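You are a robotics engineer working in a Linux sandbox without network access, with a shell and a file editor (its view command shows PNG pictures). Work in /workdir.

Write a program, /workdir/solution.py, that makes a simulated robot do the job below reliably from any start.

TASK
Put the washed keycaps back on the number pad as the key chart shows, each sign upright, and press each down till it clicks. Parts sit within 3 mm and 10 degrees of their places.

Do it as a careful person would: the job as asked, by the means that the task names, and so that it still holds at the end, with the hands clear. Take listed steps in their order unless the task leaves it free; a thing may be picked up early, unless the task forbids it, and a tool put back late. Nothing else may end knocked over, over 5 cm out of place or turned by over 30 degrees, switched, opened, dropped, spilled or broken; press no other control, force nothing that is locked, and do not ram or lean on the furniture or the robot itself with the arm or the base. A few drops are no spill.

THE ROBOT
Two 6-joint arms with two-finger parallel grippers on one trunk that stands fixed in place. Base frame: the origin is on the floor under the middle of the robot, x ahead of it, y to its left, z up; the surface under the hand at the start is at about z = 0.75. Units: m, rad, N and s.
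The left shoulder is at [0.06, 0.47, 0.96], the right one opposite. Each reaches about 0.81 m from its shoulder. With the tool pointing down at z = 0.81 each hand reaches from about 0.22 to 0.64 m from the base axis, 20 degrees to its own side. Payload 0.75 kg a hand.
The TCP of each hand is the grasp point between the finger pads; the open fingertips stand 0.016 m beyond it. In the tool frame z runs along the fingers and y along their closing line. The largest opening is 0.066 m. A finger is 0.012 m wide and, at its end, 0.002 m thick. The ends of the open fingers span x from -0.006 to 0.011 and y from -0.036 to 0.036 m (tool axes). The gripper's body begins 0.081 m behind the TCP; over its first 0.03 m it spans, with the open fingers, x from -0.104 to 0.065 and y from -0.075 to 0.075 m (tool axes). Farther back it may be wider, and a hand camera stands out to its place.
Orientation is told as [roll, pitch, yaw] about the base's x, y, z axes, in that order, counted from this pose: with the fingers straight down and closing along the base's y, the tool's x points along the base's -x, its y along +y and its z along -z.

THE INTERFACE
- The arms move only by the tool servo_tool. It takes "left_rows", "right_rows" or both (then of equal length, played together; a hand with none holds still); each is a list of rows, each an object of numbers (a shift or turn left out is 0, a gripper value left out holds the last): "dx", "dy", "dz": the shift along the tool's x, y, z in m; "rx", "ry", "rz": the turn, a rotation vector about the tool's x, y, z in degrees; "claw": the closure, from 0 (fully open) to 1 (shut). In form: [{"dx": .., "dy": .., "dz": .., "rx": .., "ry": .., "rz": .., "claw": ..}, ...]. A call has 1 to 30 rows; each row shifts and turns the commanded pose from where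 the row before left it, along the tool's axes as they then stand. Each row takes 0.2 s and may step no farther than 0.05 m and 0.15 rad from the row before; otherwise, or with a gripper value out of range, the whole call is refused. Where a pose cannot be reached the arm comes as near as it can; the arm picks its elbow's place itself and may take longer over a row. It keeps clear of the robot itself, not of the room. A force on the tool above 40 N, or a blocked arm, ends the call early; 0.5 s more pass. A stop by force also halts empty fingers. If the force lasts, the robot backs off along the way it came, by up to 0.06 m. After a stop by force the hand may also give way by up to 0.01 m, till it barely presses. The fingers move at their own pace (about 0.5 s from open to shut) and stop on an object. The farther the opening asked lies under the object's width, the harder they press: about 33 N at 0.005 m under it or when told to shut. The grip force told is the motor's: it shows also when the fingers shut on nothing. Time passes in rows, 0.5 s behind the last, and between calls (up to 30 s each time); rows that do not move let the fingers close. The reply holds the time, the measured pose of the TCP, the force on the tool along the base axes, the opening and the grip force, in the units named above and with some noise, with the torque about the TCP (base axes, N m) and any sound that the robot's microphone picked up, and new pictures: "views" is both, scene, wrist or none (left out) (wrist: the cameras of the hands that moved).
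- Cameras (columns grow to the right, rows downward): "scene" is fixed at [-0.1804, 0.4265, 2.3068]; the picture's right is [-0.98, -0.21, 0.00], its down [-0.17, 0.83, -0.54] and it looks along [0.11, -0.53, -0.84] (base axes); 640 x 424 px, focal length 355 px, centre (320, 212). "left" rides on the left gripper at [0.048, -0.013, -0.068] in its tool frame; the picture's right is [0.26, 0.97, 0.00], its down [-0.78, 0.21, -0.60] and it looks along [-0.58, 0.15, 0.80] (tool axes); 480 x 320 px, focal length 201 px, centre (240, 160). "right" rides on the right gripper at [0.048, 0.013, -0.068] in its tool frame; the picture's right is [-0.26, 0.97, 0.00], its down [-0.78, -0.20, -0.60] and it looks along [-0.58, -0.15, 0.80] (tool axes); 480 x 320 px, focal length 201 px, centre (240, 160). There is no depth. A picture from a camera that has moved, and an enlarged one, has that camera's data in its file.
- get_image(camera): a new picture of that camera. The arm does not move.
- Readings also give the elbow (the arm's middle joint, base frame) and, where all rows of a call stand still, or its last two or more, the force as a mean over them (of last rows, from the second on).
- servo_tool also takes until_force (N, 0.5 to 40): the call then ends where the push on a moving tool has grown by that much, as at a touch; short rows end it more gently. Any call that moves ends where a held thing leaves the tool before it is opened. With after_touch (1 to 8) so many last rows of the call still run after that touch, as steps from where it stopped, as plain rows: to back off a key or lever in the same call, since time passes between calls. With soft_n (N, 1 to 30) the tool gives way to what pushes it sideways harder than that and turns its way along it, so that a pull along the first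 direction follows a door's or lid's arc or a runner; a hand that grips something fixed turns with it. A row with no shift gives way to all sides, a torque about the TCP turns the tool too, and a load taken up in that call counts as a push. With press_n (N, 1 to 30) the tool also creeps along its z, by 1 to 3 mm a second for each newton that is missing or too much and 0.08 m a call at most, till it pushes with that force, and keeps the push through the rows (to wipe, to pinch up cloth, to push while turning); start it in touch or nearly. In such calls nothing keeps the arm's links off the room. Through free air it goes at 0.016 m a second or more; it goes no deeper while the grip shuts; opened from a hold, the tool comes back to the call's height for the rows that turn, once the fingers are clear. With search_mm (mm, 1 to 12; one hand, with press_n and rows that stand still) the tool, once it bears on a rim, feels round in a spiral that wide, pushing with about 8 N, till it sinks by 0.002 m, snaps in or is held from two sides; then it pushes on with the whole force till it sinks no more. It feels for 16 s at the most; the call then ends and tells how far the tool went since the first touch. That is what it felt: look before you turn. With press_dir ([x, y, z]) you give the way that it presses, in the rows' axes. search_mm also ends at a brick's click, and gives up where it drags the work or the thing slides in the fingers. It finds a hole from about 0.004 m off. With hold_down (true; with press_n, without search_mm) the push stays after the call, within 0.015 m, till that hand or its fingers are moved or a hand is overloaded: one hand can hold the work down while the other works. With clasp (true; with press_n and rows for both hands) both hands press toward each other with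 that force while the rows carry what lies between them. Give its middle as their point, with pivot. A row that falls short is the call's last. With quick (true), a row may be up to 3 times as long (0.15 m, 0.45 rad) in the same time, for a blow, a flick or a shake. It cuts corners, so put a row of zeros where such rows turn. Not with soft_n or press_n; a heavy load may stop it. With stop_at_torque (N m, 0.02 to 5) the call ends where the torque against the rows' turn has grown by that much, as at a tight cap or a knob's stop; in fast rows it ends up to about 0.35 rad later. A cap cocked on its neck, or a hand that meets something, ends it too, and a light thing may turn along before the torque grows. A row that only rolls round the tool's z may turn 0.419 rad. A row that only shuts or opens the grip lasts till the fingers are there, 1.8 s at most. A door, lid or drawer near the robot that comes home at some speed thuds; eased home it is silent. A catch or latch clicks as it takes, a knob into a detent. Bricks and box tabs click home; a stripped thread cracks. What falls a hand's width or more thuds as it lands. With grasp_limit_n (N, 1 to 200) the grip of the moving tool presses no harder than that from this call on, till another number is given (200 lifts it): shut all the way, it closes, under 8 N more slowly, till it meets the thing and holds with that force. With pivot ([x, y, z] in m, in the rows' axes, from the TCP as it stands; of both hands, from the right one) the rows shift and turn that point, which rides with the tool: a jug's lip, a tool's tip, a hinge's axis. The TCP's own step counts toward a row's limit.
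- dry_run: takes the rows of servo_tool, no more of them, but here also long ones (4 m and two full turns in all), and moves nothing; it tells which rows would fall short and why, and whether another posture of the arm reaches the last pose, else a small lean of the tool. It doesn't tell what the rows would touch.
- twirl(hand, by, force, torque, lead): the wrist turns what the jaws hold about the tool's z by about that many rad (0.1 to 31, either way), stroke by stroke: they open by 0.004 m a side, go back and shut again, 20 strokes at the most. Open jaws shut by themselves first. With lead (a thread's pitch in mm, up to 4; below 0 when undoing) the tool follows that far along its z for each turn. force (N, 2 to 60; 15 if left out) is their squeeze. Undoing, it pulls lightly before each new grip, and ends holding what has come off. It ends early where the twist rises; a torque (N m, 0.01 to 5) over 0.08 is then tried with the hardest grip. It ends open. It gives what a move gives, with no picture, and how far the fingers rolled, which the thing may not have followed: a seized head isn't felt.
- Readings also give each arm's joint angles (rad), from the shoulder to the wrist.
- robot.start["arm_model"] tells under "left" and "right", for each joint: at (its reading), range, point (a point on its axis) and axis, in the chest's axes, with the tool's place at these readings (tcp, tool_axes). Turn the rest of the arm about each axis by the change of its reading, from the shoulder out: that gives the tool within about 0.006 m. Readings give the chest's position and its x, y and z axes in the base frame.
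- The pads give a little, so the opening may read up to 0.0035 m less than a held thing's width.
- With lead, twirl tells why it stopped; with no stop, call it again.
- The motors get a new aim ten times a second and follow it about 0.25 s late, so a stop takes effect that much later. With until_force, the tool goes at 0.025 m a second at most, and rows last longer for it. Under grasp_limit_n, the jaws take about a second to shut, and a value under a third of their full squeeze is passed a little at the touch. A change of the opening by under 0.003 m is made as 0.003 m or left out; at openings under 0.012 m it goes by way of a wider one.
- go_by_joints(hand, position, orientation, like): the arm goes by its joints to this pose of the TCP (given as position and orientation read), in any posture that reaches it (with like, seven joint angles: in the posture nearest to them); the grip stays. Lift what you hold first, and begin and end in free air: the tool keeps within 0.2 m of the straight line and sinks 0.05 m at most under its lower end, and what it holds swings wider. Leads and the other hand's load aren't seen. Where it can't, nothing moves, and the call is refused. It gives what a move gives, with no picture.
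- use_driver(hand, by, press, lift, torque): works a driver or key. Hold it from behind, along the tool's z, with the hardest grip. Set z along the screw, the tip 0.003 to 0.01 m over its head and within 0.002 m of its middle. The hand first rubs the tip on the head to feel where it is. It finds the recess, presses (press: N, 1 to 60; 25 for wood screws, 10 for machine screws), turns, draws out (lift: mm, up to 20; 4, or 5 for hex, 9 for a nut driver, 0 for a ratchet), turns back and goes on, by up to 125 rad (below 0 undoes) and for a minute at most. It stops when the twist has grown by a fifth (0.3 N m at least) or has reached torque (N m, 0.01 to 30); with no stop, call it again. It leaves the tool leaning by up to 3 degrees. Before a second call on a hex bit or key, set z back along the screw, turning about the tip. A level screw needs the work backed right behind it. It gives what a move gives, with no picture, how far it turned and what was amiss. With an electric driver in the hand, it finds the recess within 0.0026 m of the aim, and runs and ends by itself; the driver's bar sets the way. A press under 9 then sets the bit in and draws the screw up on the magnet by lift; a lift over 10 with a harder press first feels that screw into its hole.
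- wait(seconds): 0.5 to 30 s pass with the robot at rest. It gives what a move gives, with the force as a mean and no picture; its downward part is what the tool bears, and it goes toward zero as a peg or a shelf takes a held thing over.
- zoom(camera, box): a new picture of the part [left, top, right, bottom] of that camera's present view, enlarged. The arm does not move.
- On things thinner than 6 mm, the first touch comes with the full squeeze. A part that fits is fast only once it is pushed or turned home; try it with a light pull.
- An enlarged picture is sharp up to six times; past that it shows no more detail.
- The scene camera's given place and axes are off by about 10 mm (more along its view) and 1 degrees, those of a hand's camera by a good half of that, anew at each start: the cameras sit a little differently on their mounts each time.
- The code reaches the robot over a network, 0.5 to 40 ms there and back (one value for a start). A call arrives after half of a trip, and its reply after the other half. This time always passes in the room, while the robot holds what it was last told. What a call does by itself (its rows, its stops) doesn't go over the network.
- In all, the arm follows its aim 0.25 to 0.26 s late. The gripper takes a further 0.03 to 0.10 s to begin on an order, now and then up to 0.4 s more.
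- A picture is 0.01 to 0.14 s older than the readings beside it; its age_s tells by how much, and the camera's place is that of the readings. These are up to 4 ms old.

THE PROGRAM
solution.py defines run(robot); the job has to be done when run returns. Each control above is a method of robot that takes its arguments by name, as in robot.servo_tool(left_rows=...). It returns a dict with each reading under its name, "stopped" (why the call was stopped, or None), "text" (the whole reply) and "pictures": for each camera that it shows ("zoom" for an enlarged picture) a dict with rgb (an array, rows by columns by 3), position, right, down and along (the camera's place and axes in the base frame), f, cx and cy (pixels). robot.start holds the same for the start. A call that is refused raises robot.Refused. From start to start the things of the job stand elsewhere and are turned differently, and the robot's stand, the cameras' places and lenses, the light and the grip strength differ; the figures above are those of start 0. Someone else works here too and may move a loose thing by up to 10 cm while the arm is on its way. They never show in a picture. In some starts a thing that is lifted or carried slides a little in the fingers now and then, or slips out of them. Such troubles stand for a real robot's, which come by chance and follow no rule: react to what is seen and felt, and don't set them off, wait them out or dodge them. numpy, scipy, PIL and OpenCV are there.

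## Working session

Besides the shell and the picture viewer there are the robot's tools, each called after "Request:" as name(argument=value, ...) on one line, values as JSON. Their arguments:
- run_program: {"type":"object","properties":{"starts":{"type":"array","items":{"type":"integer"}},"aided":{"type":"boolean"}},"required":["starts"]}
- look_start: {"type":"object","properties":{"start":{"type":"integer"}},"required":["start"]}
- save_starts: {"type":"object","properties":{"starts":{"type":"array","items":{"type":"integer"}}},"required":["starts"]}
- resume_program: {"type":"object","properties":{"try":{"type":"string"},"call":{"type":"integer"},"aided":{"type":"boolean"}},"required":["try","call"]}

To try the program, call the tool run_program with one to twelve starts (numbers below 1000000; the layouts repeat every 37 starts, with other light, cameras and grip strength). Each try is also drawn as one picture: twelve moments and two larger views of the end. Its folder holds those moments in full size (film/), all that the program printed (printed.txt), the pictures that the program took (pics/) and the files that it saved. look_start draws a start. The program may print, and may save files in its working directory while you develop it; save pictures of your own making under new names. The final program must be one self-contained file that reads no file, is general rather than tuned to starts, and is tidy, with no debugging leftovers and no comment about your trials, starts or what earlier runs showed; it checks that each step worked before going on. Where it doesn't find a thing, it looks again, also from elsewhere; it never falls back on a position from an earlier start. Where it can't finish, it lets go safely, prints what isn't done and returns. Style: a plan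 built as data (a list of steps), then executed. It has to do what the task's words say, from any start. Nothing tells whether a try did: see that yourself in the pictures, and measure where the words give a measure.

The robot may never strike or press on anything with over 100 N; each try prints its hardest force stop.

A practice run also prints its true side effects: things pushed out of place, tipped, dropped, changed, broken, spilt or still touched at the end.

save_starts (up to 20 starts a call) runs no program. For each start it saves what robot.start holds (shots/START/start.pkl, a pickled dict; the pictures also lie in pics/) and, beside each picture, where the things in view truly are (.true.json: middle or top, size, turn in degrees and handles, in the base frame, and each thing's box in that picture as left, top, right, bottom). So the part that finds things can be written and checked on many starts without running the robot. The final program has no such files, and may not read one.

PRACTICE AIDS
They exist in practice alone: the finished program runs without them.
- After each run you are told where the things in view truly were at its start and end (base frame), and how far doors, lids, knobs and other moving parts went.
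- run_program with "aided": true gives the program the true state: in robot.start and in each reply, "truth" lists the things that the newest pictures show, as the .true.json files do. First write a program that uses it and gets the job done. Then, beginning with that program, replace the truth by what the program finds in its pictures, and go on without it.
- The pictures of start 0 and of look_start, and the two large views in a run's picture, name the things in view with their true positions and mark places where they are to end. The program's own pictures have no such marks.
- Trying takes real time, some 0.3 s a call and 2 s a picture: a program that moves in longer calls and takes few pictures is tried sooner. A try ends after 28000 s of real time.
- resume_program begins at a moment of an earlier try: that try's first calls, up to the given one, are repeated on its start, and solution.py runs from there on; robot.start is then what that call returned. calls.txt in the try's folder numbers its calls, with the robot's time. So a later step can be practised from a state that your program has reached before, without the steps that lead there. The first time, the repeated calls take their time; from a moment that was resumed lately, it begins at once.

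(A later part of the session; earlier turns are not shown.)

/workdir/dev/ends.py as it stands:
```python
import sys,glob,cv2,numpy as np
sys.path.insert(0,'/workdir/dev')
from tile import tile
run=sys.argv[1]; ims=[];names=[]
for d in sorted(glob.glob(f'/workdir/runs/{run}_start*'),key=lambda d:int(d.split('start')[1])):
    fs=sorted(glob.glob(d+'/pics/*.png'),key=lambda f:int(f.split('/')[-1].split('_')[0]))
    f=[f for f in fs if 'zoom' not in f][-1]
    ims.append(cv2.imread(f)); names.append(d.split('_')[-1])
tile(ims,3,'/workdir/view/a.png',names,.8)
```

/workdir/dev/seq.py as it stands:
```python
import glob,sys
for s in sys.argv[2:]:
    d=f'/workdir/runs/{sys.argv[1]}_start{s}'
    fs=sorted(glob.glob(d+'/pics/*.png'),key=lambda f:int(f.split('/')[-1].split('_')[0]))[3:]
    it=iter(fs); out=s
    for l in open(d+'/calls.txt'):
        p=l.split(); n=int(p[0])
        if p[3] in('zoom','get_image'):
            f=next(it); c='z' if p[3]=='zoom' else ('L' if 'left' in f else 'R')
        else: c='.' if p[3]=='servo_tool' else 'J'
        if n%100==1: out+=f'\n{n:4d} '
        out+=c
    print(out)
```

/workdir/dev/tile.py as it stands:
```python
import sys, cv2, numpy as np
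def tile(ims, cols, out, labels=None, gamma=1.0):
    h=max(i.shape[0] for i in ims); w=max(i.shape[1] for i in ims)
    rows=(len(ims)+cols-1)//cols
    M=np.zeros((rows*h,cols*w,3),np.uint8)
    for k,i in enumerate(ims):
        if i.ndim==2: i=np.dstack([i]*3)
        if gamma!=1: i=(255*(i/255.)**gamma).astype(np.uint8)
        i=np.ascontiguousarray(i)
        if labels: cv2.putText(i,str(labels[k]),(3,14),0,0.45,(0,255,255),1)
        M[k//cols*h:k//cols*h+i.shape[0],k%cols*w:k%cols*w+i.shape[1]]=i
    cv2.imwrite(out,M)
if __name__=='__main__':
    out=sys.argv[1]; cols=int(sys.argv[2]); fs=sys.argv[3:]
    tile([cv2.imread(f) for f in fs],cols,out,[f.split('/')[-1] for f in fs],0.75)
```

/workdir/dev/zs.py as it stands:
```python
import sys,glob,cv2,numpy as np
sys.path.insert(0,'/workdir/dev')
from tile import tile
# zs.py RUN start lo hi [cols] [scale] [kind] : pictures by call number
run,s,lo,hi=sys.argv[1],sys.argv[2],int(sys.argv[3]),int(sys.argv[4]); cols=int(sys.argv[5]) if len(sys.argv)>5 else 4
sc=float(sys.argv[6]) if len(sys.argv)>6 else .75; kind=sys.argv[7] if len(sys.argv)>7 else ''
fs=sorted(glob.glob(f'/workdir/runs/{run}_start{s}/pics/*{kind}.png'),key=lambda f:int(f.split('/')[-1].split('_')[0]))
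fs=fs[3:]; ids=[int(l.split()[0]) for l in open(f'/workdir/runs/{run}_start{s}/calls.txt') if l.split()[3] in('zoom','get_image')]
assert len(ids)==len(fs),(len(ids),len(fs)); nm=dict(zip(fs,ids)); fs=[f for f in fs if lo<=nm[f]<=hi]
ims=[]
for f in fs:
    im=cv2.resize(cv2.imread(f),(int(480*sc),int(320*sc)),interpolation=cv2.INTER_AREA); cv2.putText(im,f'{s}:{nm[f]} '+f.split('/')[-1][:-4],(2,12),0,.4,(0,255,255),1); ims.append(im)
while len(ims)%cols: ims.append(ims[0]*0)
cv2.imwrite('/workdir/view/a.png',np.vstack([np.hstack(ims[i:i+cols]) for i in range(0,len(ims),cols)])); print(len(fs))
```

Request:
run_program(starts=[713217,137242,820048,616068,247105,678719,37548,487136,492468,727752,318278,116746])

```text
start 713217: the program ran to its end; ended at 819 s after 689 calls; force stops 0; side effects: none; picture: runs/025_start713217/film.png
truly, at the start (base frame, m): number pad middle [0.495, -0.01, 0.768], turned -90.0 degrees; keycap middle [0.372, 0.228, 0.764], turned -92.0 degrees; keycap middle [0.544, -0.241, 0.764], turned -10.0 degrees; keycap middle [0.377, 0.306, 0.764], turned -70.0 degrees; keycap middle [0.573, 0.293, 0.764], turned 25.0 degrees; keycap middle [0.459, 0.145, 0.764], turned -89.0 degrees; keycap middle [0.492, -0.162, 0.764], turned 97.0 degrees; keycap middle [0.375, 0.14, 0.764], turned -100.0 degrees; long keycap middle [0.556, 0.142, 0.764], turned -108.0 degrees; keycap middle [0.461, 0.316, 0.764], turned -82.0 degrees; keycap middle [0.463, 0.228, 0.764], turned -110.0 degrees; keycap middle [0.461, -0.334, 0.764], turned -99.0 degrees; keycap middle [0.375, -0.335, 0.764], turned -76.0 degrees; keycap middle [0.555, -0.289, 0.764], turned -155.0 degrees; keycap middle [0.441, -0.252, 0.764], turned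 -76.0 degrees; long keycap middle [0.276, -0.188, 0.762], turned 171.0 degrees
truly, at the end (base frame, m): number pad middle [0.498, -0.007, 0.768], turned -89.0 degrees; keycap middle [0.555, 0.043, 0.782], turned -88.0 degrees; keycap middle [0.556, 0.01, 0.782], turned -90.0 degrees; keycap middle [0.557, -0.056, 0.782], turned -90.0 degrees; keycap middle [0.522, 0.043, 0.782], turned -89.0 degrees; keycap middle [0.523, 0.01, 0.782], turned -89.0 degrees; keycap middle [0.523, -0.023, 0.782], turned -89.0 degrees; long keycap middle [0.507, -0.056, 0.782], turned -89.0 degrees; keycap middle [0.489, 0.042, 0.782], turned -89.0 degrees; keycap middle [0.49, 0.009, 0.782], turned -89.0 degrees; keycap middle [0.49, -0.024, 0.782], turned -89.0 degrees; keycap middle [0.456, 0.042, 0.782], turned -89.0 degrees; keycap middle [0.457, 0.009, 0.782], turned -89.0 degrees; keycap middle [0.457, -0.024, 0.782], turned -89.0 degrees; long keycap middle [0.441, -0.057, 0.782], turned -90.0 degrees; long keycap middle [0.424, 0.025, 0.782], turned -89.0 degrees
All caps are on their stems and pressed home.

start 137242: the program ran to its end; ended at 816 s after 676 calls; force stops 0; side effects: none; picture: runs/025_start137242/film.png
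truly, at the start (base frame, m): number pad middle [0.495, -0.06, 0.768], turned -90.0 degrees; keycap middle [0.372, 0.178, 0.764], turned -92.0 degrees; keycap middle [0.556, -0.295, 0.764], turned -70.0 degrees; keycap middle [0.377, 0.256, 0.764], turned -70.0 degrees; keycap middle [0.551, 0.263, 0.764], turned -86.0 degrees; keycap middle [0.459, 0.095, 0.764], turned -89.0 degrees; keycap middle [0.43, -0.168, 0.764], turned 73.0 degrees; keycap middle [0.375, 0.09, 0.764], turned -100.0 degrees; long keycap middle [0.556, 0.092, 0.764], turned -108.0 degrees; keycap middle [0.461, 0.266, 0.764], turned -82.0 degrees; keycap middle [0.48, 0.192, 0.764], turned -40.0 degrees; keycap middle [0.461, -0.384, 0.764], turned -99.0 degrees; keycap middle [0.277, -0.369, 0.762], turned -1.0 degrees; keycap middle [0.558, -0.382, 0.764], turned -106.0 degrees; keycap middle [0.395, -0.275, 0.764], turned 107.0 degrees; long keycap middle [0.328, -0.301, 0.764], turned -125.0 degrees
truly, at the end (base frame, m): number pad middle [0.496, -0.059, 0.768], turned -90.0 degrees; keycap middle [0.554, -0.009, 0.782], turned -90.0 degrees; keycap middle [0.554, -0.042, 0.782], turned -90.0 degrees; keycap middle [0.554, -0.075, 0.782], turned -90.0 degrees; keycap middle [0.554, -0.108, 0.782], turned -90.0 degrees; keycap middle [0.521, -0.009, 0.782], turned -90.0 degrees; keycap middle [0.521, -0.042, 0.782], turned -90.0 degrees; keycap middle [0.521, -0.075, 0.782], turned -90.0 degrees; long keycap middle [0.505, -0.108, 0.782], turned -91.0 degrees; keycap middle [0.488, -0.009, 0.782], turned -90.0 degrees; keycap middle [0.488, -0.042, 0.782], turned -90.0 degrees; keycap middle [0.488, -0.075, 0.782], turned -90.0 degrees; keycap middle [0.455, -0.009, 0.782],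 turned -90.0 degrees; keycap middle [0.455, -0.042, 0.782], turned -90.0 degrees; keycap middle [0.455, -0.075, 0.782], turned -89.0 degrees; long keycap middle [0.439, -0.108, 0.782], turned -90.0 degrees
All caps are on their stems and pressed home.

start 820048: the program ran to its end; ended at 849 s after 708 calls; force stops 0; side effects: none; picture: runs/025_start820048/film.png
truly, at the start (base frame, m): number pad middle [0.445, -0.06, 0.768], turned -90.0 degrees; keycap middle [0.322, 0.178, 0.764], turned -92.0 degrees; keycap middle [0.506, -0.295, 0.764], turned -70.0 degrees; keycap middle [0.327, 0.256, 0.764], turned -70.0 degrees; keycap middle [0.501, 0.263, 0.764], turned -86.0 degrees; keycap middle [0.409, 0.095, 0.764], turned -89.0 degrees; keycap middle [0.373, -0.168, 0.764], turned 176.0 degrees; keycap middle [0.325, 0.09, 0.764], turned -100.0 degrees; long keycap middle [0.506, 0.092, 0.764], turned -108.0 degrees; keycap middle [0.411, 0.266, 0.764], turned -82.0 degrees; keycap middle [0.413, 0.179, 0.764], turned -110.0 degrees; keycap middle [0.411, -0.384, 0.764], turned -99.0 degrees; keycap middle [0.544, -0.361, 0.764], turned 25.0 degrees; keycap middle [0.364, -0.295, 0.764], turned 1.0 degrees; long keycap middle [0.28, -0.306, 0.764], turned 122.0 degrees; long keycap middle [0.504, 0.171, 0.764], turned -71.0 degrees
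truly, at the end (base frame, m): number pad middle [0.447, -0.056, 0.768], turned -89.0 degrees; keycap middle [0.504, -0.006, 0.782], turned -90.0 degrees; keycap middle [0.505, -0.039, 0.782], turned -90.0 degrees; keycap middle [0.505, -0.072, 0.782], turned -90.0 degrees; keycap middle [0.505, -0.105, 0.782], turned -89.0 degrees; keycap middle [0.471, -0.006, 0.782], turned -89.0 degrees; keycap middle [0.472, -0.039, 0.782], turned -89.0 degrees; keycap middle [0.472, -0.072, 0.782], turned -90.0 degrees; long keycap middle [0.456, -0.105, 0.782], turned -89.0 degrees; keycap middle [0.438, -0.006, 0.782], turned -89.0 degrees; keycap middle [0.439, -0.039, 0.782], turned -89.0 degrees; keycap middle [0.439, -0.072, 0.782], turned -90.0 degrees; keycap middle [0.405, -0.006, 0.782], turned -90.0 degrees; keycap middle [0.406, -0.039, 0.782], turned -90.0 degrees; keycap middle [0.406, -0.072, 0.782], turned -89.0 degrees; long keycap middle [0.39, -0.106, 0.782], turned -89.0 degrees
All caps are on their stems and pressed home.

start 616068: the program ran to its end; ended at 837 s after 684 calls; force stops 0; side effects: none; picture: runs/025_start616068/film.png
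truly, at the start (base frame, m): number pad middle [0.445, -0.06, 0.768], turned -90.0 degrees; keycap middle [0.322, 0.178, 0.764], turned -92.0 degrees; keycap middle [0.506, -0.295, 0.764], turned -70.0 degrees; keycap middle [0.327, 0.256, 0.764], turned -70.0 degrees; keycap middle [0.552, 0.229, 0.764], turned 164.0 degrees; keycap middle [0.409, 0.095, 0.764], turned -89.0 degrees; keycap middle [0.347, -0.163, 0.764], turned 99.0 degrees; keycap middle [0.325, 0.09, 0.764], turned -100.0 degrees; long keycap middle [0.506, 0.092, 0.764], turned -108.0 degrees; keycap middle [0.411, 0.266, 0.764], turned -82.0 degrees; keycap middle [0.413, 0.179, 0.764], turned -110.0 degrees; keycap middle [0.411, -0.384, 0.764], turned -99.0 degrees; keycap middle [0.274, -0.436, 0.764], turned -79.0 degrees; keycap middle [0.536, -0.361, 0.764], turned -73.0 degrees; keycap middle [0.382, -0.297, 0.764], turned 35.0 degrees; long keycap middle [0.232, -0.293, 0.763], turned -157.0 degrees
truly, at the end (base frame, m): number pad middle [0.441, -0.052, 0.768], turned -91.0 degrees; keycap middle [0.5, -0.004, 0.782], turned -91.0 degrees; keycap middle [0.499, -0.037, 0.782], turned -92.0 degrees; keycap middle [0.498, -0.103, 0.782], turned -91.0 degrees; keycap middle [0.467, -0.003, 0.782], turned -91.0 degrees; keycap middle [0.466, -0.069, 0.782], turned -91.0 degrees; long keycap middle [0.449, -0.102, 0.782], turned -90.0 degrees; keycap middle [0.434, -0.003, 0.782], turned -90.0 degrees; keycap middle [0.433, -0.036, 0.782], turned -90.0 degrees; keycap middle [0.433, -0.069, 0.782], turned -91.0 degrees; keycap middle [0.401, -0.002, 0.782], turned -91.0 degrees; keycap middle [0.4, -0.035, 0.782], turned -90.0 degrees; keycap middle [0.4, -0.068, 0.782], turned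 -89.0 degrees; long keycap middle [0.383, -0.101, 0.782], turned -91.0 degrees; long keycap middle [0.367, -0.018, 0.782], turned -90.0 degrees; keycap middle [0.367, -0.068, 0.782], turned -91.0 degrees
All caps are on their stems and pressed home.

start 247105: the program ran to its end; ended at 822 s after 668 calls; force stops 0; side effects: none; picture: runs/025_start247105/film.png
truly, at the start (base frame, m): number pad middle [0.545, 0.09, 0.768], turned -90.0 degrees; keycap middle [0.422, 0.328, 0.764], turned -92.0 degrees; keycap middle [0.606, -0.145, 0.764], turned -70.0 degrees; keycap middle [0.375, 0.388, 0.764], turned -145.0 degrees; keycap middle [0.601, 0.413, 0.764], turned -86.0 degrees; keycap middle [0.509, 0.245, 0.764], turned -89.0 degrees; keycap middle [0.575, -0.055, 0.764], turned -71.0 degrees; keycap middle [0.425, 0.24, 0.764], turned -100.0 degrees; long keycap middle [0.606, 0.242, 0.764], turned -108.0 degrees; keycap middle [0.511, 0.416, 0.764], turned -82.0 degrees; keycap middle [0.514, 0.328, 0.764], turned -110.0 degrees; keycap middle [0.541, -0.229, 0.764], turned 173.0 degrees; keycap middle [0.331, -0.251, 0.763], turned 93.0 degrees; keycap middle [0.646, -0.212, 0.764], turned 65.0 degrees; keycap middle [0.515, -0.146, 0.764], turned -75.0 degrees; long keycap middle [0.338, -0.14, 0.764], turned 160.0 degrees
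truly, at the end (base frame, m): number pad middle [0.55, 0.092, 0.768], turned -90.0 degrees; keycap middle [0.608, 0.141, 0.782], turned -90.0 degrees; keycap middle [0.608, 0.108, 0.782], turned -90.0 degrees; keycap middle [0.608, 0.075, 0.782], turned -90.0 degrees; keycap middle [0.608, 0.042, 0.782], turned -89.0 degrees; keycap middle [0.575, 0.141, 0.782], turned -89.0 degrees; keycap middle [0.575, 0.108, 0.782], turned -89.0 degrees; keycap middle [0.575, 0.075, 0.782], turned -90.0 degrees; long keycap middle [0.558, 0.042, 0.782], turned -90.0 degrees; keycap middle [0.542, 0.141, 0.782], turned -90.0 degrees; keycap middle [0.542, 0.108, 0.782], turned -90.0 degrees; keycap middle [0.542, 0.075, 0.782], turned -90.0 degrees; keycap middle [0.509, 0.141, 0.782], turned -90.0 degrees; keycap middle [0.509, 0.108, 0.782], turned -89.0 degrees; keycap middle [0.509, 0.075, 0.782], turned -89.0 degrees; long keycap middle [0.492, 0.042, 0.782], turned -90.0 degrees
All caps are on their stems and pressed home.

start 678719: the program ran to its end; ended at 818 s after 687 calls; force stops 0; side effects: none; picture: runs/025_start678719/film.png
truly, at the start (base frame, m): number pad middle [0.495, -0.06, 0.768], turned -90.0 degrees; keycap middle [0.408, 0.222, 0.764], turned 150.0 degrees; keycap middle [0.556, -0.295, 0.764], turned -70.0 degrees; keycap middle [0.319, 0.251, 0.764], turned 155.0 degrees; keycap middle [0.632, 0.243, 0.762], turned 9.0 degrees; keycap middle [0.459, 0.095, 0.764], turned -89.0 degrees; keycap middle [0.447, -0.215, 0.764], turned -43.0 degrees; keycap middle [0.375, 0.09, 0.764], turned -100.0 degrees; long keycap middle [0.556, 0.092, 0.764], turned -108.0 degrees; keycap middle [0.461, 0.266, 0.764],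 turned -82.0 degrees; keycap middle [0.499, 0.193, 0.764], turned -62.0 degrees; keycap middle [0.461, -0.384, 0.764], turned -99.0 degrees; keycap middle [0.375, -0.385, 0.764], turned -76.0 degrees; keycap middle [0.558, -0.382, 0.764], turned -106.0 degrees; keycap middle [0.465, -0.295, 0.764], turned -75.0 degrees; long keycap middle [0.373, -0.294, 0.764], turned -104.0 degrees
truly, at the end (base frame, m): number pad middle [0.496, -0.058, 0.768], turned -90.0 degrees; keycap middle [0.554, -0.009, 0.782], turned -90.0 degrees; keycap middle [0.554, -0.042, 0.782], turned -91.0 degrees; keycap middle [0.553, -0.075, 0.782], turned -91.0 degrees; keycap middle [0.553, -0.108, 0.782], turned -90.0 degrees; keycap middle [0.521, -0.009, 0.782], turned -91.0 degrees; keycap middle [0.521, -0.042, 0.782], turned -91.0 degrees; keycap middle [0.52, -0.075, 0.782], turned -91.0 degrees; long keycap middle [0.504, -0.108, 0.782], turned -90.0 degrees; keycap middle [0.488, -0.009, 0.782], turned -90.0 degrees; keycap middle [0.488, -0.042, 0.782], turned -91.0 degrees; keycap middle [0.487, -0.075, 0.782], turned -91.0 degrees; keycap middle [0.455, -0.008, 0.782], turned -91.0 degrees; keycap middle [0.455, -0.041, 0.782], turned -90.0 degrees; keycap middle [0.454, -0.074, 0.782], turned -91.0 degrees; long keycap middle [0.438, -0.107, 0.782], turned -90.0 degrees
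Setback: cap 3 is not where it was.
All caps are on their stems and pressed home.

start 37548: the program ran to its end; ended at 790 s after 667 calls; force stops 0; side effects: none; picture: runs/025_start37548/film.png
truly, at the start (base frame, m): number pad middle [0.495, -0.11, 0.768], turned -90.0 degrees; keycap middle [0.372, 0.128, 0.764], turned -92.0 degrees; keycap middle [0.545, -0.329, 0.764], turned 13.0 degrees; keycap middle [0.377, 0.206, 0.764], turned -70.0 degrees; keycap middle [0.551, 0.213, 0.764], turned -86.0 degrees; keycap middle [0.459, 0.045, 0.764], turned -89.0 degrees; keycap middle [0.47, -0.26, 0.764], turned -85.0 degrees; keycap middle [0.375, 0.04, 0.764], turned -100.0 degrees; long keycap middle [0.556, 0.042, 0.764], turned -108.0 degrees; keycap middle [0.461, 0.216, 0.764], turned -82.0 degrees; keycap middle [0.463, 0.128, 0.764], turned -110.0 degrees; keycap middle [0.461, -0.434, 0.764], turned -99.0 degrees; keycap middle [0.279, -0.395, 0.762], turned -73.0 degrees; keycap middle [0.558, -0.432, 0.764], turned -106.0 degrees; keycap middle [0.446, -0.354, 0.764], turned 130.0 degrees; long keycap middle [0.373, -0.344, 0.764], turned -104.0 degrees
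truly, at the end (base frame, m): number pad middle [0.488, -0.099, 0.768], turned -90.0 degrees; keycap middle [0.546, -0.05, 0.782], turned -90.0 degrees; keycap middle [0.546, -0.083, 0.782], turned -90.0 degrees; keycap middle [0.546, -0.116, 0.782], turned -91.0 degrees; keycap middle [0.546, -0.149, 0.782], turned -90.0 degrees; keycap middle [0.513, -0.05, 0.782], turned -90.0 degrees; keycap middle [0.513, -0.083, 0.782], turned -90.0 degrees; keycap middle [0.513, -0.116, 0.782], turned -90.0 degrees; long keycap middle [0.496, -0.149, 0.782], turned -90.0 degrees; keycap middle [0.48, -0.05, 0.782], turned -90.0 degrees; keycap middle [0.48, -0.083, 0.782], turned -90.0 degrees; keycap middle [0.48, -0.116, 0.782], turned -90.0 degrees; keycap middle [0.447, -0.05, 0.782], turned -89.0 degrees; keycap middle [0.447, -0.083, 0.782], turned -90.0 degrees; keycap middle [0.447, -0.116, 0.782], turned -90.0 degrees; long keycap middle [0.43, -0.149, 0.782], turned -90.0 degrees
Setback: cap 1 sits askew in the hand.
Setback: cap 9 is not where it was.
All caps are on their stems and pressed home.

start 487136: the program ran to its end; ended at 840 s after 711 calls; force stops 0; side effects: none; picture: runs/025_start487136/film.png
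truly, at the start (base frame, m): number pad middle [0.495, 0.04, 0.768], turned -90.0 degrees; keycap middle [0.372, 0.278, 0.764], turned -92.0 degrees; keycap middle [0.556, -0.195, 0.764], turned -70.0 degrees; keycap middle [0.377, 0.356, 0.764], turned -70.0 degrees; keycap middle [0.632, 0.315, 0.762], turned 30.0 degrees; keycap middle [0.474, 0.194, 0.764], turned -96.0 degrees; keycap middle [0.482, -0.073, 0.764], turned 45.0 degrees; keycap middle [0.375, 0.19, 0.764], turned -100.0 degrees; long keycap middle [0.556, 0.192, 0.764], turned -108.0 degrees; keycap middle [0.461, 0.366, 0.764], turned -82.0 degrees; keycap middle [0.463, 0.278, 0.764], turned -110.0 degrees; keycap middle [0.32, -0.336, 0.764], turned 8.0 degrees; keycap middle [0.558, -0.282, 0.764], turned -106.0 degrees; keycap middle [0.402, -0.192, 0.764], turned -97.0 degrees; long keycap middle [0.314, -0.194, 0.764], turned -59.0 degrees; long keycap middle [0.554, 0.271, 0.764], turned -71.0 degrees
truly, at the end (base frame, m): number pad middle [0.497, 0.041, 0.768], turned -90.0 degrees; keycap middle [0.555, 0.09, 0.782], turned -90.0 degrees; keycap middle [0.555, 0.057, 0.782], turned -90.0 degrees; keycap middle [0.555, 0.024, 0.782], turned -90.0 degrees; keycap middle [0.555, -0.009, 0.782], turned -91.0 degrees; keycap middle [0.522, 0.09, 0.782], turned -90.0 degrees; keycap middle [0.522, 0.057, 0.782], turned -90.0 degrees; keycap middle [0.522, 0.024, 0.782], turned -90.0 degrees; long keycap middle [0.505, -0.009, 0.782], turned -90.0 degrees; keycap middle [0.489, 0.09, 0.782], turned -90.0 degrees; keycap middle [0.489, 0.057, 0.782], turned -90.0 degrees; keycap middle [0.489, 0.024, 0.782], turned -90.0 degrees; keycap middle [0.456, 0.09, 0.782], turned -90.0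 degrees; keycap middle [0.456, 0.057, 0.782], turned -89.0 degrees; keycap middle [0.456, 0.024, 0.782], turned -90.0 degrees; long keycap middle [0.439, -0.009, 0.782], turned -90.0 degrees
All caps are on their stems and pressed home.

start 492468: the program ran to its end; ended at 891 s after 753 calls; force stops 0; side effects: none; picture: runs/025_start492468/film.png
truly, at the start (base frame, m): number pad middle [0.545, 0.04, 0.768], turned -90.0 degrees; keycap middle [0.422, 0.278, 0.764], turned -92.0 degrees; keycap middle [0.571, -0.188, 0.764], turned 19.0 degrees; keycap middle [0.426, 0.356, 0.764], turned -70.0 degrees; keycap middle [0.618, 0.357, 0.764], turned -96.0 degrees; keycap middle [0.509, 0.195, 0.764], turned -89.0 degrees; keycap middle [0.52, -0.11, 0.764], turned -85.0 degrees; keycap middle [0.425, 0.19, 0.764], turned -100.0 degrees; long keycap middle [0.606, 0.192, 0.764], turned -108.0 degrees; keycap middle [0.511, 0.366, 0.764], turned -82.0 degrees; keycap middle [0.513, 0.279, 0.764], turned -110.0 degrees; keycap middle [0.511, -0.284, 0.764], turned -99.0 degrees; keycap middle [0.465, -0.296, 0.764], turned 168.0 degrees; keycap middle [0.608, -0.282, 0.764], turned -106.0 degrees; keycap middle [0.515, -0.195, 0.764], turned -75.0 degrees; long keycap middle [0.333, -0.192, 0.764], turned -67.0 degrees
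truly, at the end (base frame, m): number pad middle [0.553, 0.042, 0.768], turned -89.0 degrees; keycap middle [0.61, 0.093, 0.782], turned -89.0 degrees; keycap middle [0.611, 0.06, 0.782], turned -89.0 degrees; keycap middle [0.612, 0.027, 0.782], turned -89.0 degrees; keycap middle [0.612, -0.006, 0.782], turned -89.0 degrees; keycap middle [0.577, 0.092, 0.782], turned -89.0 degrees; keycap middle [0.578, 0.059, 0.782], turned -88.0 degrees; keycap middle [0.579, 0.026, 0.782], turned -89.0 degrees; long keycap middle [0.563, -0.007, 0.782], turned -89.0 degrees; keycap middle [0.544, 0.092, 0.782], turned -89.0 degrees; keycap middle [0.545, 0.059, 0.782], turned -89.0 degrees; keycap middle [0.546, 0.026, 0.782], turned -89.0 degrees; keycap middle [0.511, 0.091, 0.782], turned -89.0 degrees; keycap middle [0.512, 0.058, 0.782], turned -89.0 degrees; keycap middle [0.513, 0.025, 0.782], turned -89.0 degrees; long keycap middle [0.497, -0.008, 0.782], turned -89.0 degrees
All caps are on their stems and pressed home.

start 727752: the program ran to its end; ended at 902 s after 747 calls; force stops 0; side effects: none; picture: runs/025_start727752/film.png
truly, at the start (base frame, m): number pad middle [0.537, -0.013, 0.768], turned -89.0 degrees; keycap middle [0.436, 0.254, 0.764], turned 101.0 degrees; keycap middle [0.596, -0.228, 0.764], turned 118.0 degrees; keycap middle [0.363, 0.308, 0.764], turned -94.0 degrees; keycap middle [0.625, 0.299, 0.764], turned -36.0 degrees; keycap middle [0.499, 0.142, 0.764], turned -88.0 degrees; keycap middle [0.528, -0.178, 0.764], turned -162.0 degrees; keycap middle [0.414, 0.135, 0.764], turned -99.0 degrees; long keycap middle [0.595, 0.14, 0.764], turned -106.0 degrees; keycap middle [0.497, 0.312, 0.764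], turned -81.0 degrees; keycap middle [0.501, 0.225, 0.764], turned -109.0 degrees; keycap middle [0.51, -0.337, 0.764], turned -98.0 degrees; keycap middle [0.392, -0.364, 0.764], turned 180.0 degrees; keycap middle [0.607, -0.333, 0.764], turned -105.0 degrees; keycap middle [0.512, -0.249, 0.764], turned -74.0 degrees; long keycap middle [0.378, -0.237, 0.764], turned -146.0 degrees
truly, at the end (base frame, m): number pad middle [0.544, -0.016, 0.768], turned -91.0 degrees; keycap middle [0.603, 0.032, 0.782], turned -91.0 degrees; keycap middle [0.602, -0.001, 0.782], turned -91.0 degrees; keycap middle [0.602, -0.034, 0.782], turned -92.0 degrees; keycap middle [0.601, -0.067, 0.782], turned -92.0 degrees; keycap middle [0.57, 0.033, 0.782], turned -92.0 degrees; keycap middle [0.569, 0.0, 0.782], turned -92.0 degrees; keycap middle [0.569, -0.033, 0.782], turned -92.0 degrees; long keycap middle [0.551, -0.065, 0.782], turned -91.0 degrees; keycap middle [0.537, 0.034, 0.782], turned -91.0 degrees; keycap middle [0.536, 0.001, 0.782], turned -91.0 degrees; keycap middle [0.536, -0.032, 0.782], turned -91.0 degrees; keycap middle [0.504, 0.035, 0.782], turned -91.0 degrees; keycap middle [0.503, 0.002, 0.782], turned -91.0 degrees; keycap middle [0.503, -0.031, 0.782], turned -91.0 degrees; long keycap middle [0.485, -0.064, 0.782], turned -91.0 degrees
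Setback: the left arm did not get through (stopped in row 12 (left hand): the held thing left the tool; the commanded pose is now the measured one).
All caps are on their stems and pressed home.

start 318278: the program ran to its end; ended at 886 s after 689 calls; force stops 0; side effects: none; picture: runs/025_start318278/film.png
truly, at the start (base frame, m): number pad middle [0.499, -0.021, 0.768], turned 78.0 degrees; keycap middle [0.383, 0.252, 0.764], turned 12.0 degrees; keycap middle [0.558, -0.243, 0.764], turned -69.0 degrees; keycap middle [0.343, 0.308, 0.764], turned -71.0 degrees; keycap middle [0.559, 0.316, 0.764], turned -158.0 degrees; keycap middle [0.455, 0.145, 0.764], turned -88.0 degrees; keycap middle [0.471, -0.159, 0.764], turned -84.0 degrees; keycap middle [0.371, 0.138, 0.764], turned -99.0 degrees; long keycap middle [0.552, 0.143, 0.764], turned -107.0 degrees; keycap middle [0.454, 0.316, 0.764], turned -81.0 degrees; keycap middle [0.496, 0.255, 0.764], turned 150.0 degrees; keycap middle [0.562, -0.33, 0.764], turned -105.0 degrees; keycap middle [0.437, -0.256, 0.764], turned 14.0 degrees; long keycap middle [0.317, -0.233, 0.764], turned -107.0 degrees; long keycap middle [0.548, 0.223, 0.764], turned -70.0 degrees; keycap middle [0.399, -0.186, 0.764], turned -100.0 degrees
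truly, at the end (base frame, m): number pad middle [0.5, -0.021, 0.768], turned 77.0 degrees; keycap middle [0.44, -0.024, 0.782], turned 76.0 degrees; keycap middle [0.455, 0.04, 0.782], turned 77.0 degrees; keycap middle [0.465, -0.064, 0.782], turned 77.0 degrees; keycap middle [0.472, -0.032, 0.782], turned 77.0 degrees; keycap middle [0.48, 0.0, 0.782], turned 78.0 degrees; long keycap middle [0.503, 0.029, 0.782], turned 77.0 degrees; keycap middle [0.497, -0.071, 0.782], turned 77.0 degrees; keycap middle [0.505, -0.039, 0.782], turned 77.0 degrees; keycap middle [0.512, -0.007, 0.782], turned 77.0 degrees; keycap middle [0.529, -0.079, 0.782], turned 77.0 degrees; keycap middle [0.537, -0.047, 0.782], turned 76.0 degrees; keycap middle [0.544, -0.015, 0.782], turned 76.0 degrees; long keycap middle [0.568, 0.014, 0.782], turned 77.0 degrees; long keycap middle [0.565, -0.07, 0.782], turned 77.0 degrees; keycap middle [0.576, -0.022, 0.782], turned 77.0 degrees
Setback: cap 1 is not where it was.
All caps are on their stems and pressed home.

start 116746: the program ran to its end; ended at 840 s after 692 calls; force stops 0; side effects: none; picture: runs/025_start116746/film.png
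truly, at the start (base frame, m): number pad middle [0.395, -0.01, 0.768], turned -90.0 degrees; keycap middle [0.272, 0.228, 0.764], turned -92.0 degrees; keycap middle [0.456, -0.245, 0.764], turned -70.0 degrees; keycap middle [0.277, 0.306, 0.764], turned -70.0 degrees; keycap middle [0.451, 0.313, 0.764], turned -86.0 degrees; keycap middle [0.359, 0.145, 0.764], turned -89.0 degrees; keycap middle [0.401, -0.177, 0.764], turned 105.0 degrees; keycap middle [0.275, 0.14, 0.764], turned -100.0 degrees; long keycap middle [0.456, 0.142, 0.764], turned -108.0 degrees; keycap middle [0.361, 0.316, 0.764], turned -82.0 degrees; keycap middle [0.363, 0.229, 0.764], turned -110.0 degrees; keycap middle [0.361, -0.334, 0.764], turned -99.0 degrees; keycap middle [0.275, -0.335, 0.764], turned -76.0 degrees; keycap middle [0.5, -0.32, 0.764], turned -177.0 degrees; keycap middle [0.326, -0.248, 0.764], turned 129.0 degrees; long keycap middle [0.216, -0.22, 0.764], turned -29.0 degrees
truly, at the end (base frame, m): number pad middle [0.403, -0.015, 0.768], turned -90.0 degrees; keycap middle [0.462, 0.035, 0.782], turned -91.0 degrees; keycap middle [0.462, 0.002, 0.782], turned -90.0 degrees; keycap middle [0.461, -0.031, 0.782], turned -92.0 degrees; keycap middle [0.461, -0.064, 0.782], turned -91.0 degrees; keycap middle [0.429, 0.035, 0.782], turned -90.0 degrees; keycap middle [0.429, 0.002, 0.782], turned -90.0 degrees; keycap middle [0.428, -0.031, 0.782], turned -91.0 degrees; long keycap middle [0.412, -0.064, 0.782], turned -91.0 degrees; keycap middle [0.396, 0.035, 0.782], turned -90.0 degrees; keycap middle [0.396, 0.002, 0.782], turned -91.0 degrees; keycap middle [0.395, -0.031, 0.782], turned -90.0 degrees; keycap middle [0.363, 0.035, 0.782], turned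 -91.0 degrees; keycap middle [0.363, 0.002, 0.782], turned -91.0 degrees; keycap middle [0.362, -0.031, 0.782], turned -90.0 degrees; long keycap middle [0.346, -0.064, 0.782], turned -91.0 degrees
All caps are on their stems and pressed home.
```

```bash
cd /workdir; python3 dev/seq.py 025 727752; python3 dev/ends.py 025
```

```text
727752
   1 ..R.R.R.R..L.L.L.L..R..Lzzzzzzzz.Lzzzz..Rzzzzzzzz.Rz.Rz.z.z....z.....z.z.z....z.....z.z.z....z.....z
 101 .z.z....z.....z.Rzz.R.R...R.R.R.R.R....R.z.z.....Rz.zR.R.R......z.z....Rz.zR.R.R.....z.z....Rz.zR.R.
 201 R.....z.z....Rz.zR.R.R......z.z....Rz.zR.R.R.....z.z....Rz.zR.R.R.....z.z.....Rz.zR.R.R......z.z....
 301 z.....z.z.z....Rz.zR.R.R......z.z....z.....z...z.z....Rz.zR.R.R.......z.z....z.....z..z.z....Rz.zR.R
 401 .R.......z.z.....z.....z..z.z....Rz.zR.R.R......z.z....z.....z..z.z....Rz.zR.R.R......z.z.....z.....
 501 z..z.z....Rz.zR.R.R......z.z....J..R..L.z.z....z.....z..z.z....Rz.zR.R.R.R.R......z.z.....z.....z..z
 601 .z.....Rz.zR.R.R.R.R......z.z....z.....z..z.z....Rz.zR.R.R......z.z.....z.....z..z.z....Rz.zR.R.R.R.
 701 ....Rzzzzzz.Rz.R.R....R.R.R.R.R....R.Rzzzzz.Rz.
```

View /workdir/view/a.png

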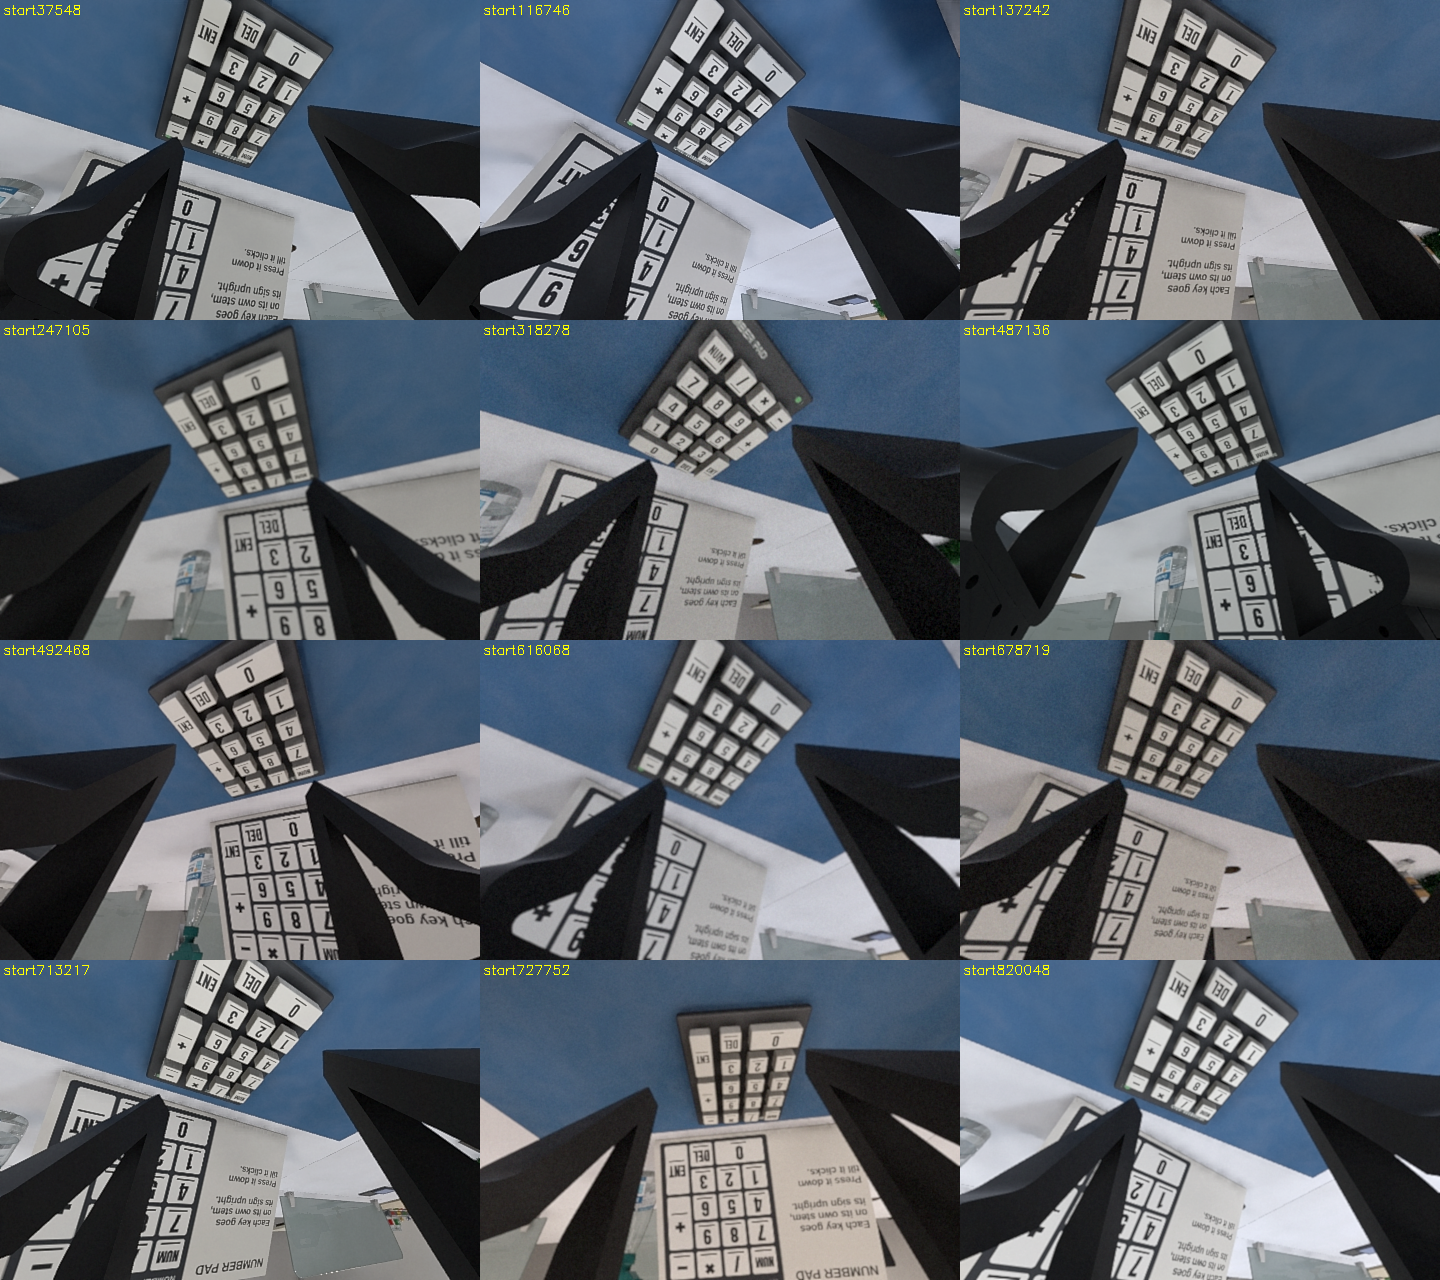

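```bash
cd /workdir && python3 dev/zs.py 025 727752 524 556 5 .6 && cp view/a.png view/b1.png; python3 dev/seq.py 025 37548; diff solution.py runs/025_start727752/solution.py && echo "solution.py is the file that was run"
```

```text
8
37548
   1 ..R.R.R.R..L.L.L.L..R..Lzzzzzzzzzz.Lzzz..Rzzzzzzz.R.Rz.R.R...R.R.R....R.z.z.....Rz......z.R.R.Rzz.z.
 101 z....Rz.zR.R.R.....z.z....Rz.zR.R.R.......z.z.....Rz.zR.R.R......z.z....Rz.zR.R.R.....z.z....Rz.zR.R
 201 .R.R.....z.z.....Rz.zR.R.R......z.z....Rz.zR.R.R......z.z....Rz.zR.R.R......z.z....z.....z...z.R.Rz.
 301 z.z.z.....Rz.zR.R.R......z.z....z.....z..z.z.....Rz.zR.R.R......z.z....z.....z..z.z....Rz.zR.R.R....
 401 ..z.z.....z.....z..z.z....Rz.zR.R.R......z.z....z.....z..z.z....Rz.zR.R.R......z.z....z.....z..z.z..
 501 ...Rz.zR.R.R......z.z....z.....z..z.z.....Rz.zR.R.R......z.z.....z.....z..z.z.....Rz.zR.R.R.R......z
 601 .z.....z.....z...z.z....Rz.zR.R.R.....Rzzzz.R.R...R.R.R....R.Rzzzz.
solution.py is the file that was run
```

View /workdir/view/b1.png

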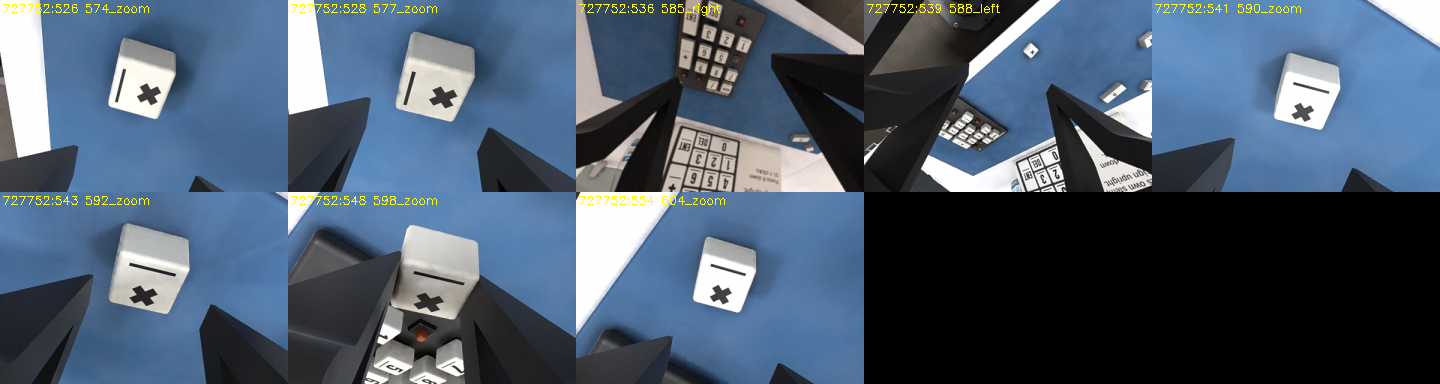

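```bash
cd /workdir && python3 dev/zs.py 025 37548 73 110 6 .5; python3 dev/lint.py; python3 -c "import ast;ast.parse(open('solution.py').read())" && diff solution.py dev/clean_023.py && echo "final file unchanged"
```

```text
16
1837 lines
final file unchanged
```

View /workdir/view/a.png

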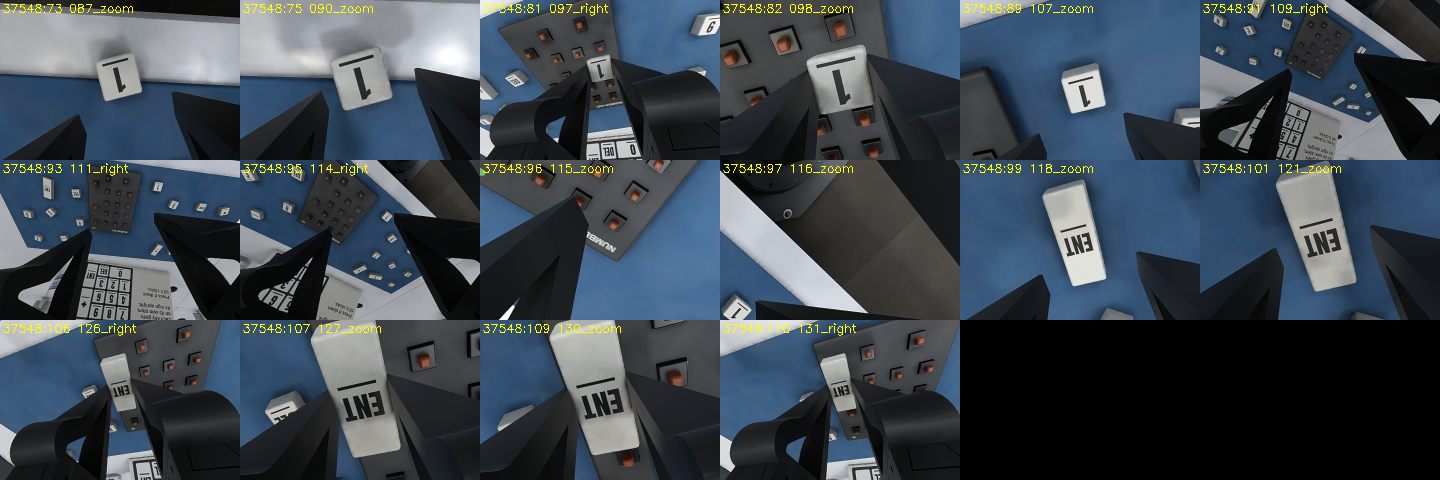

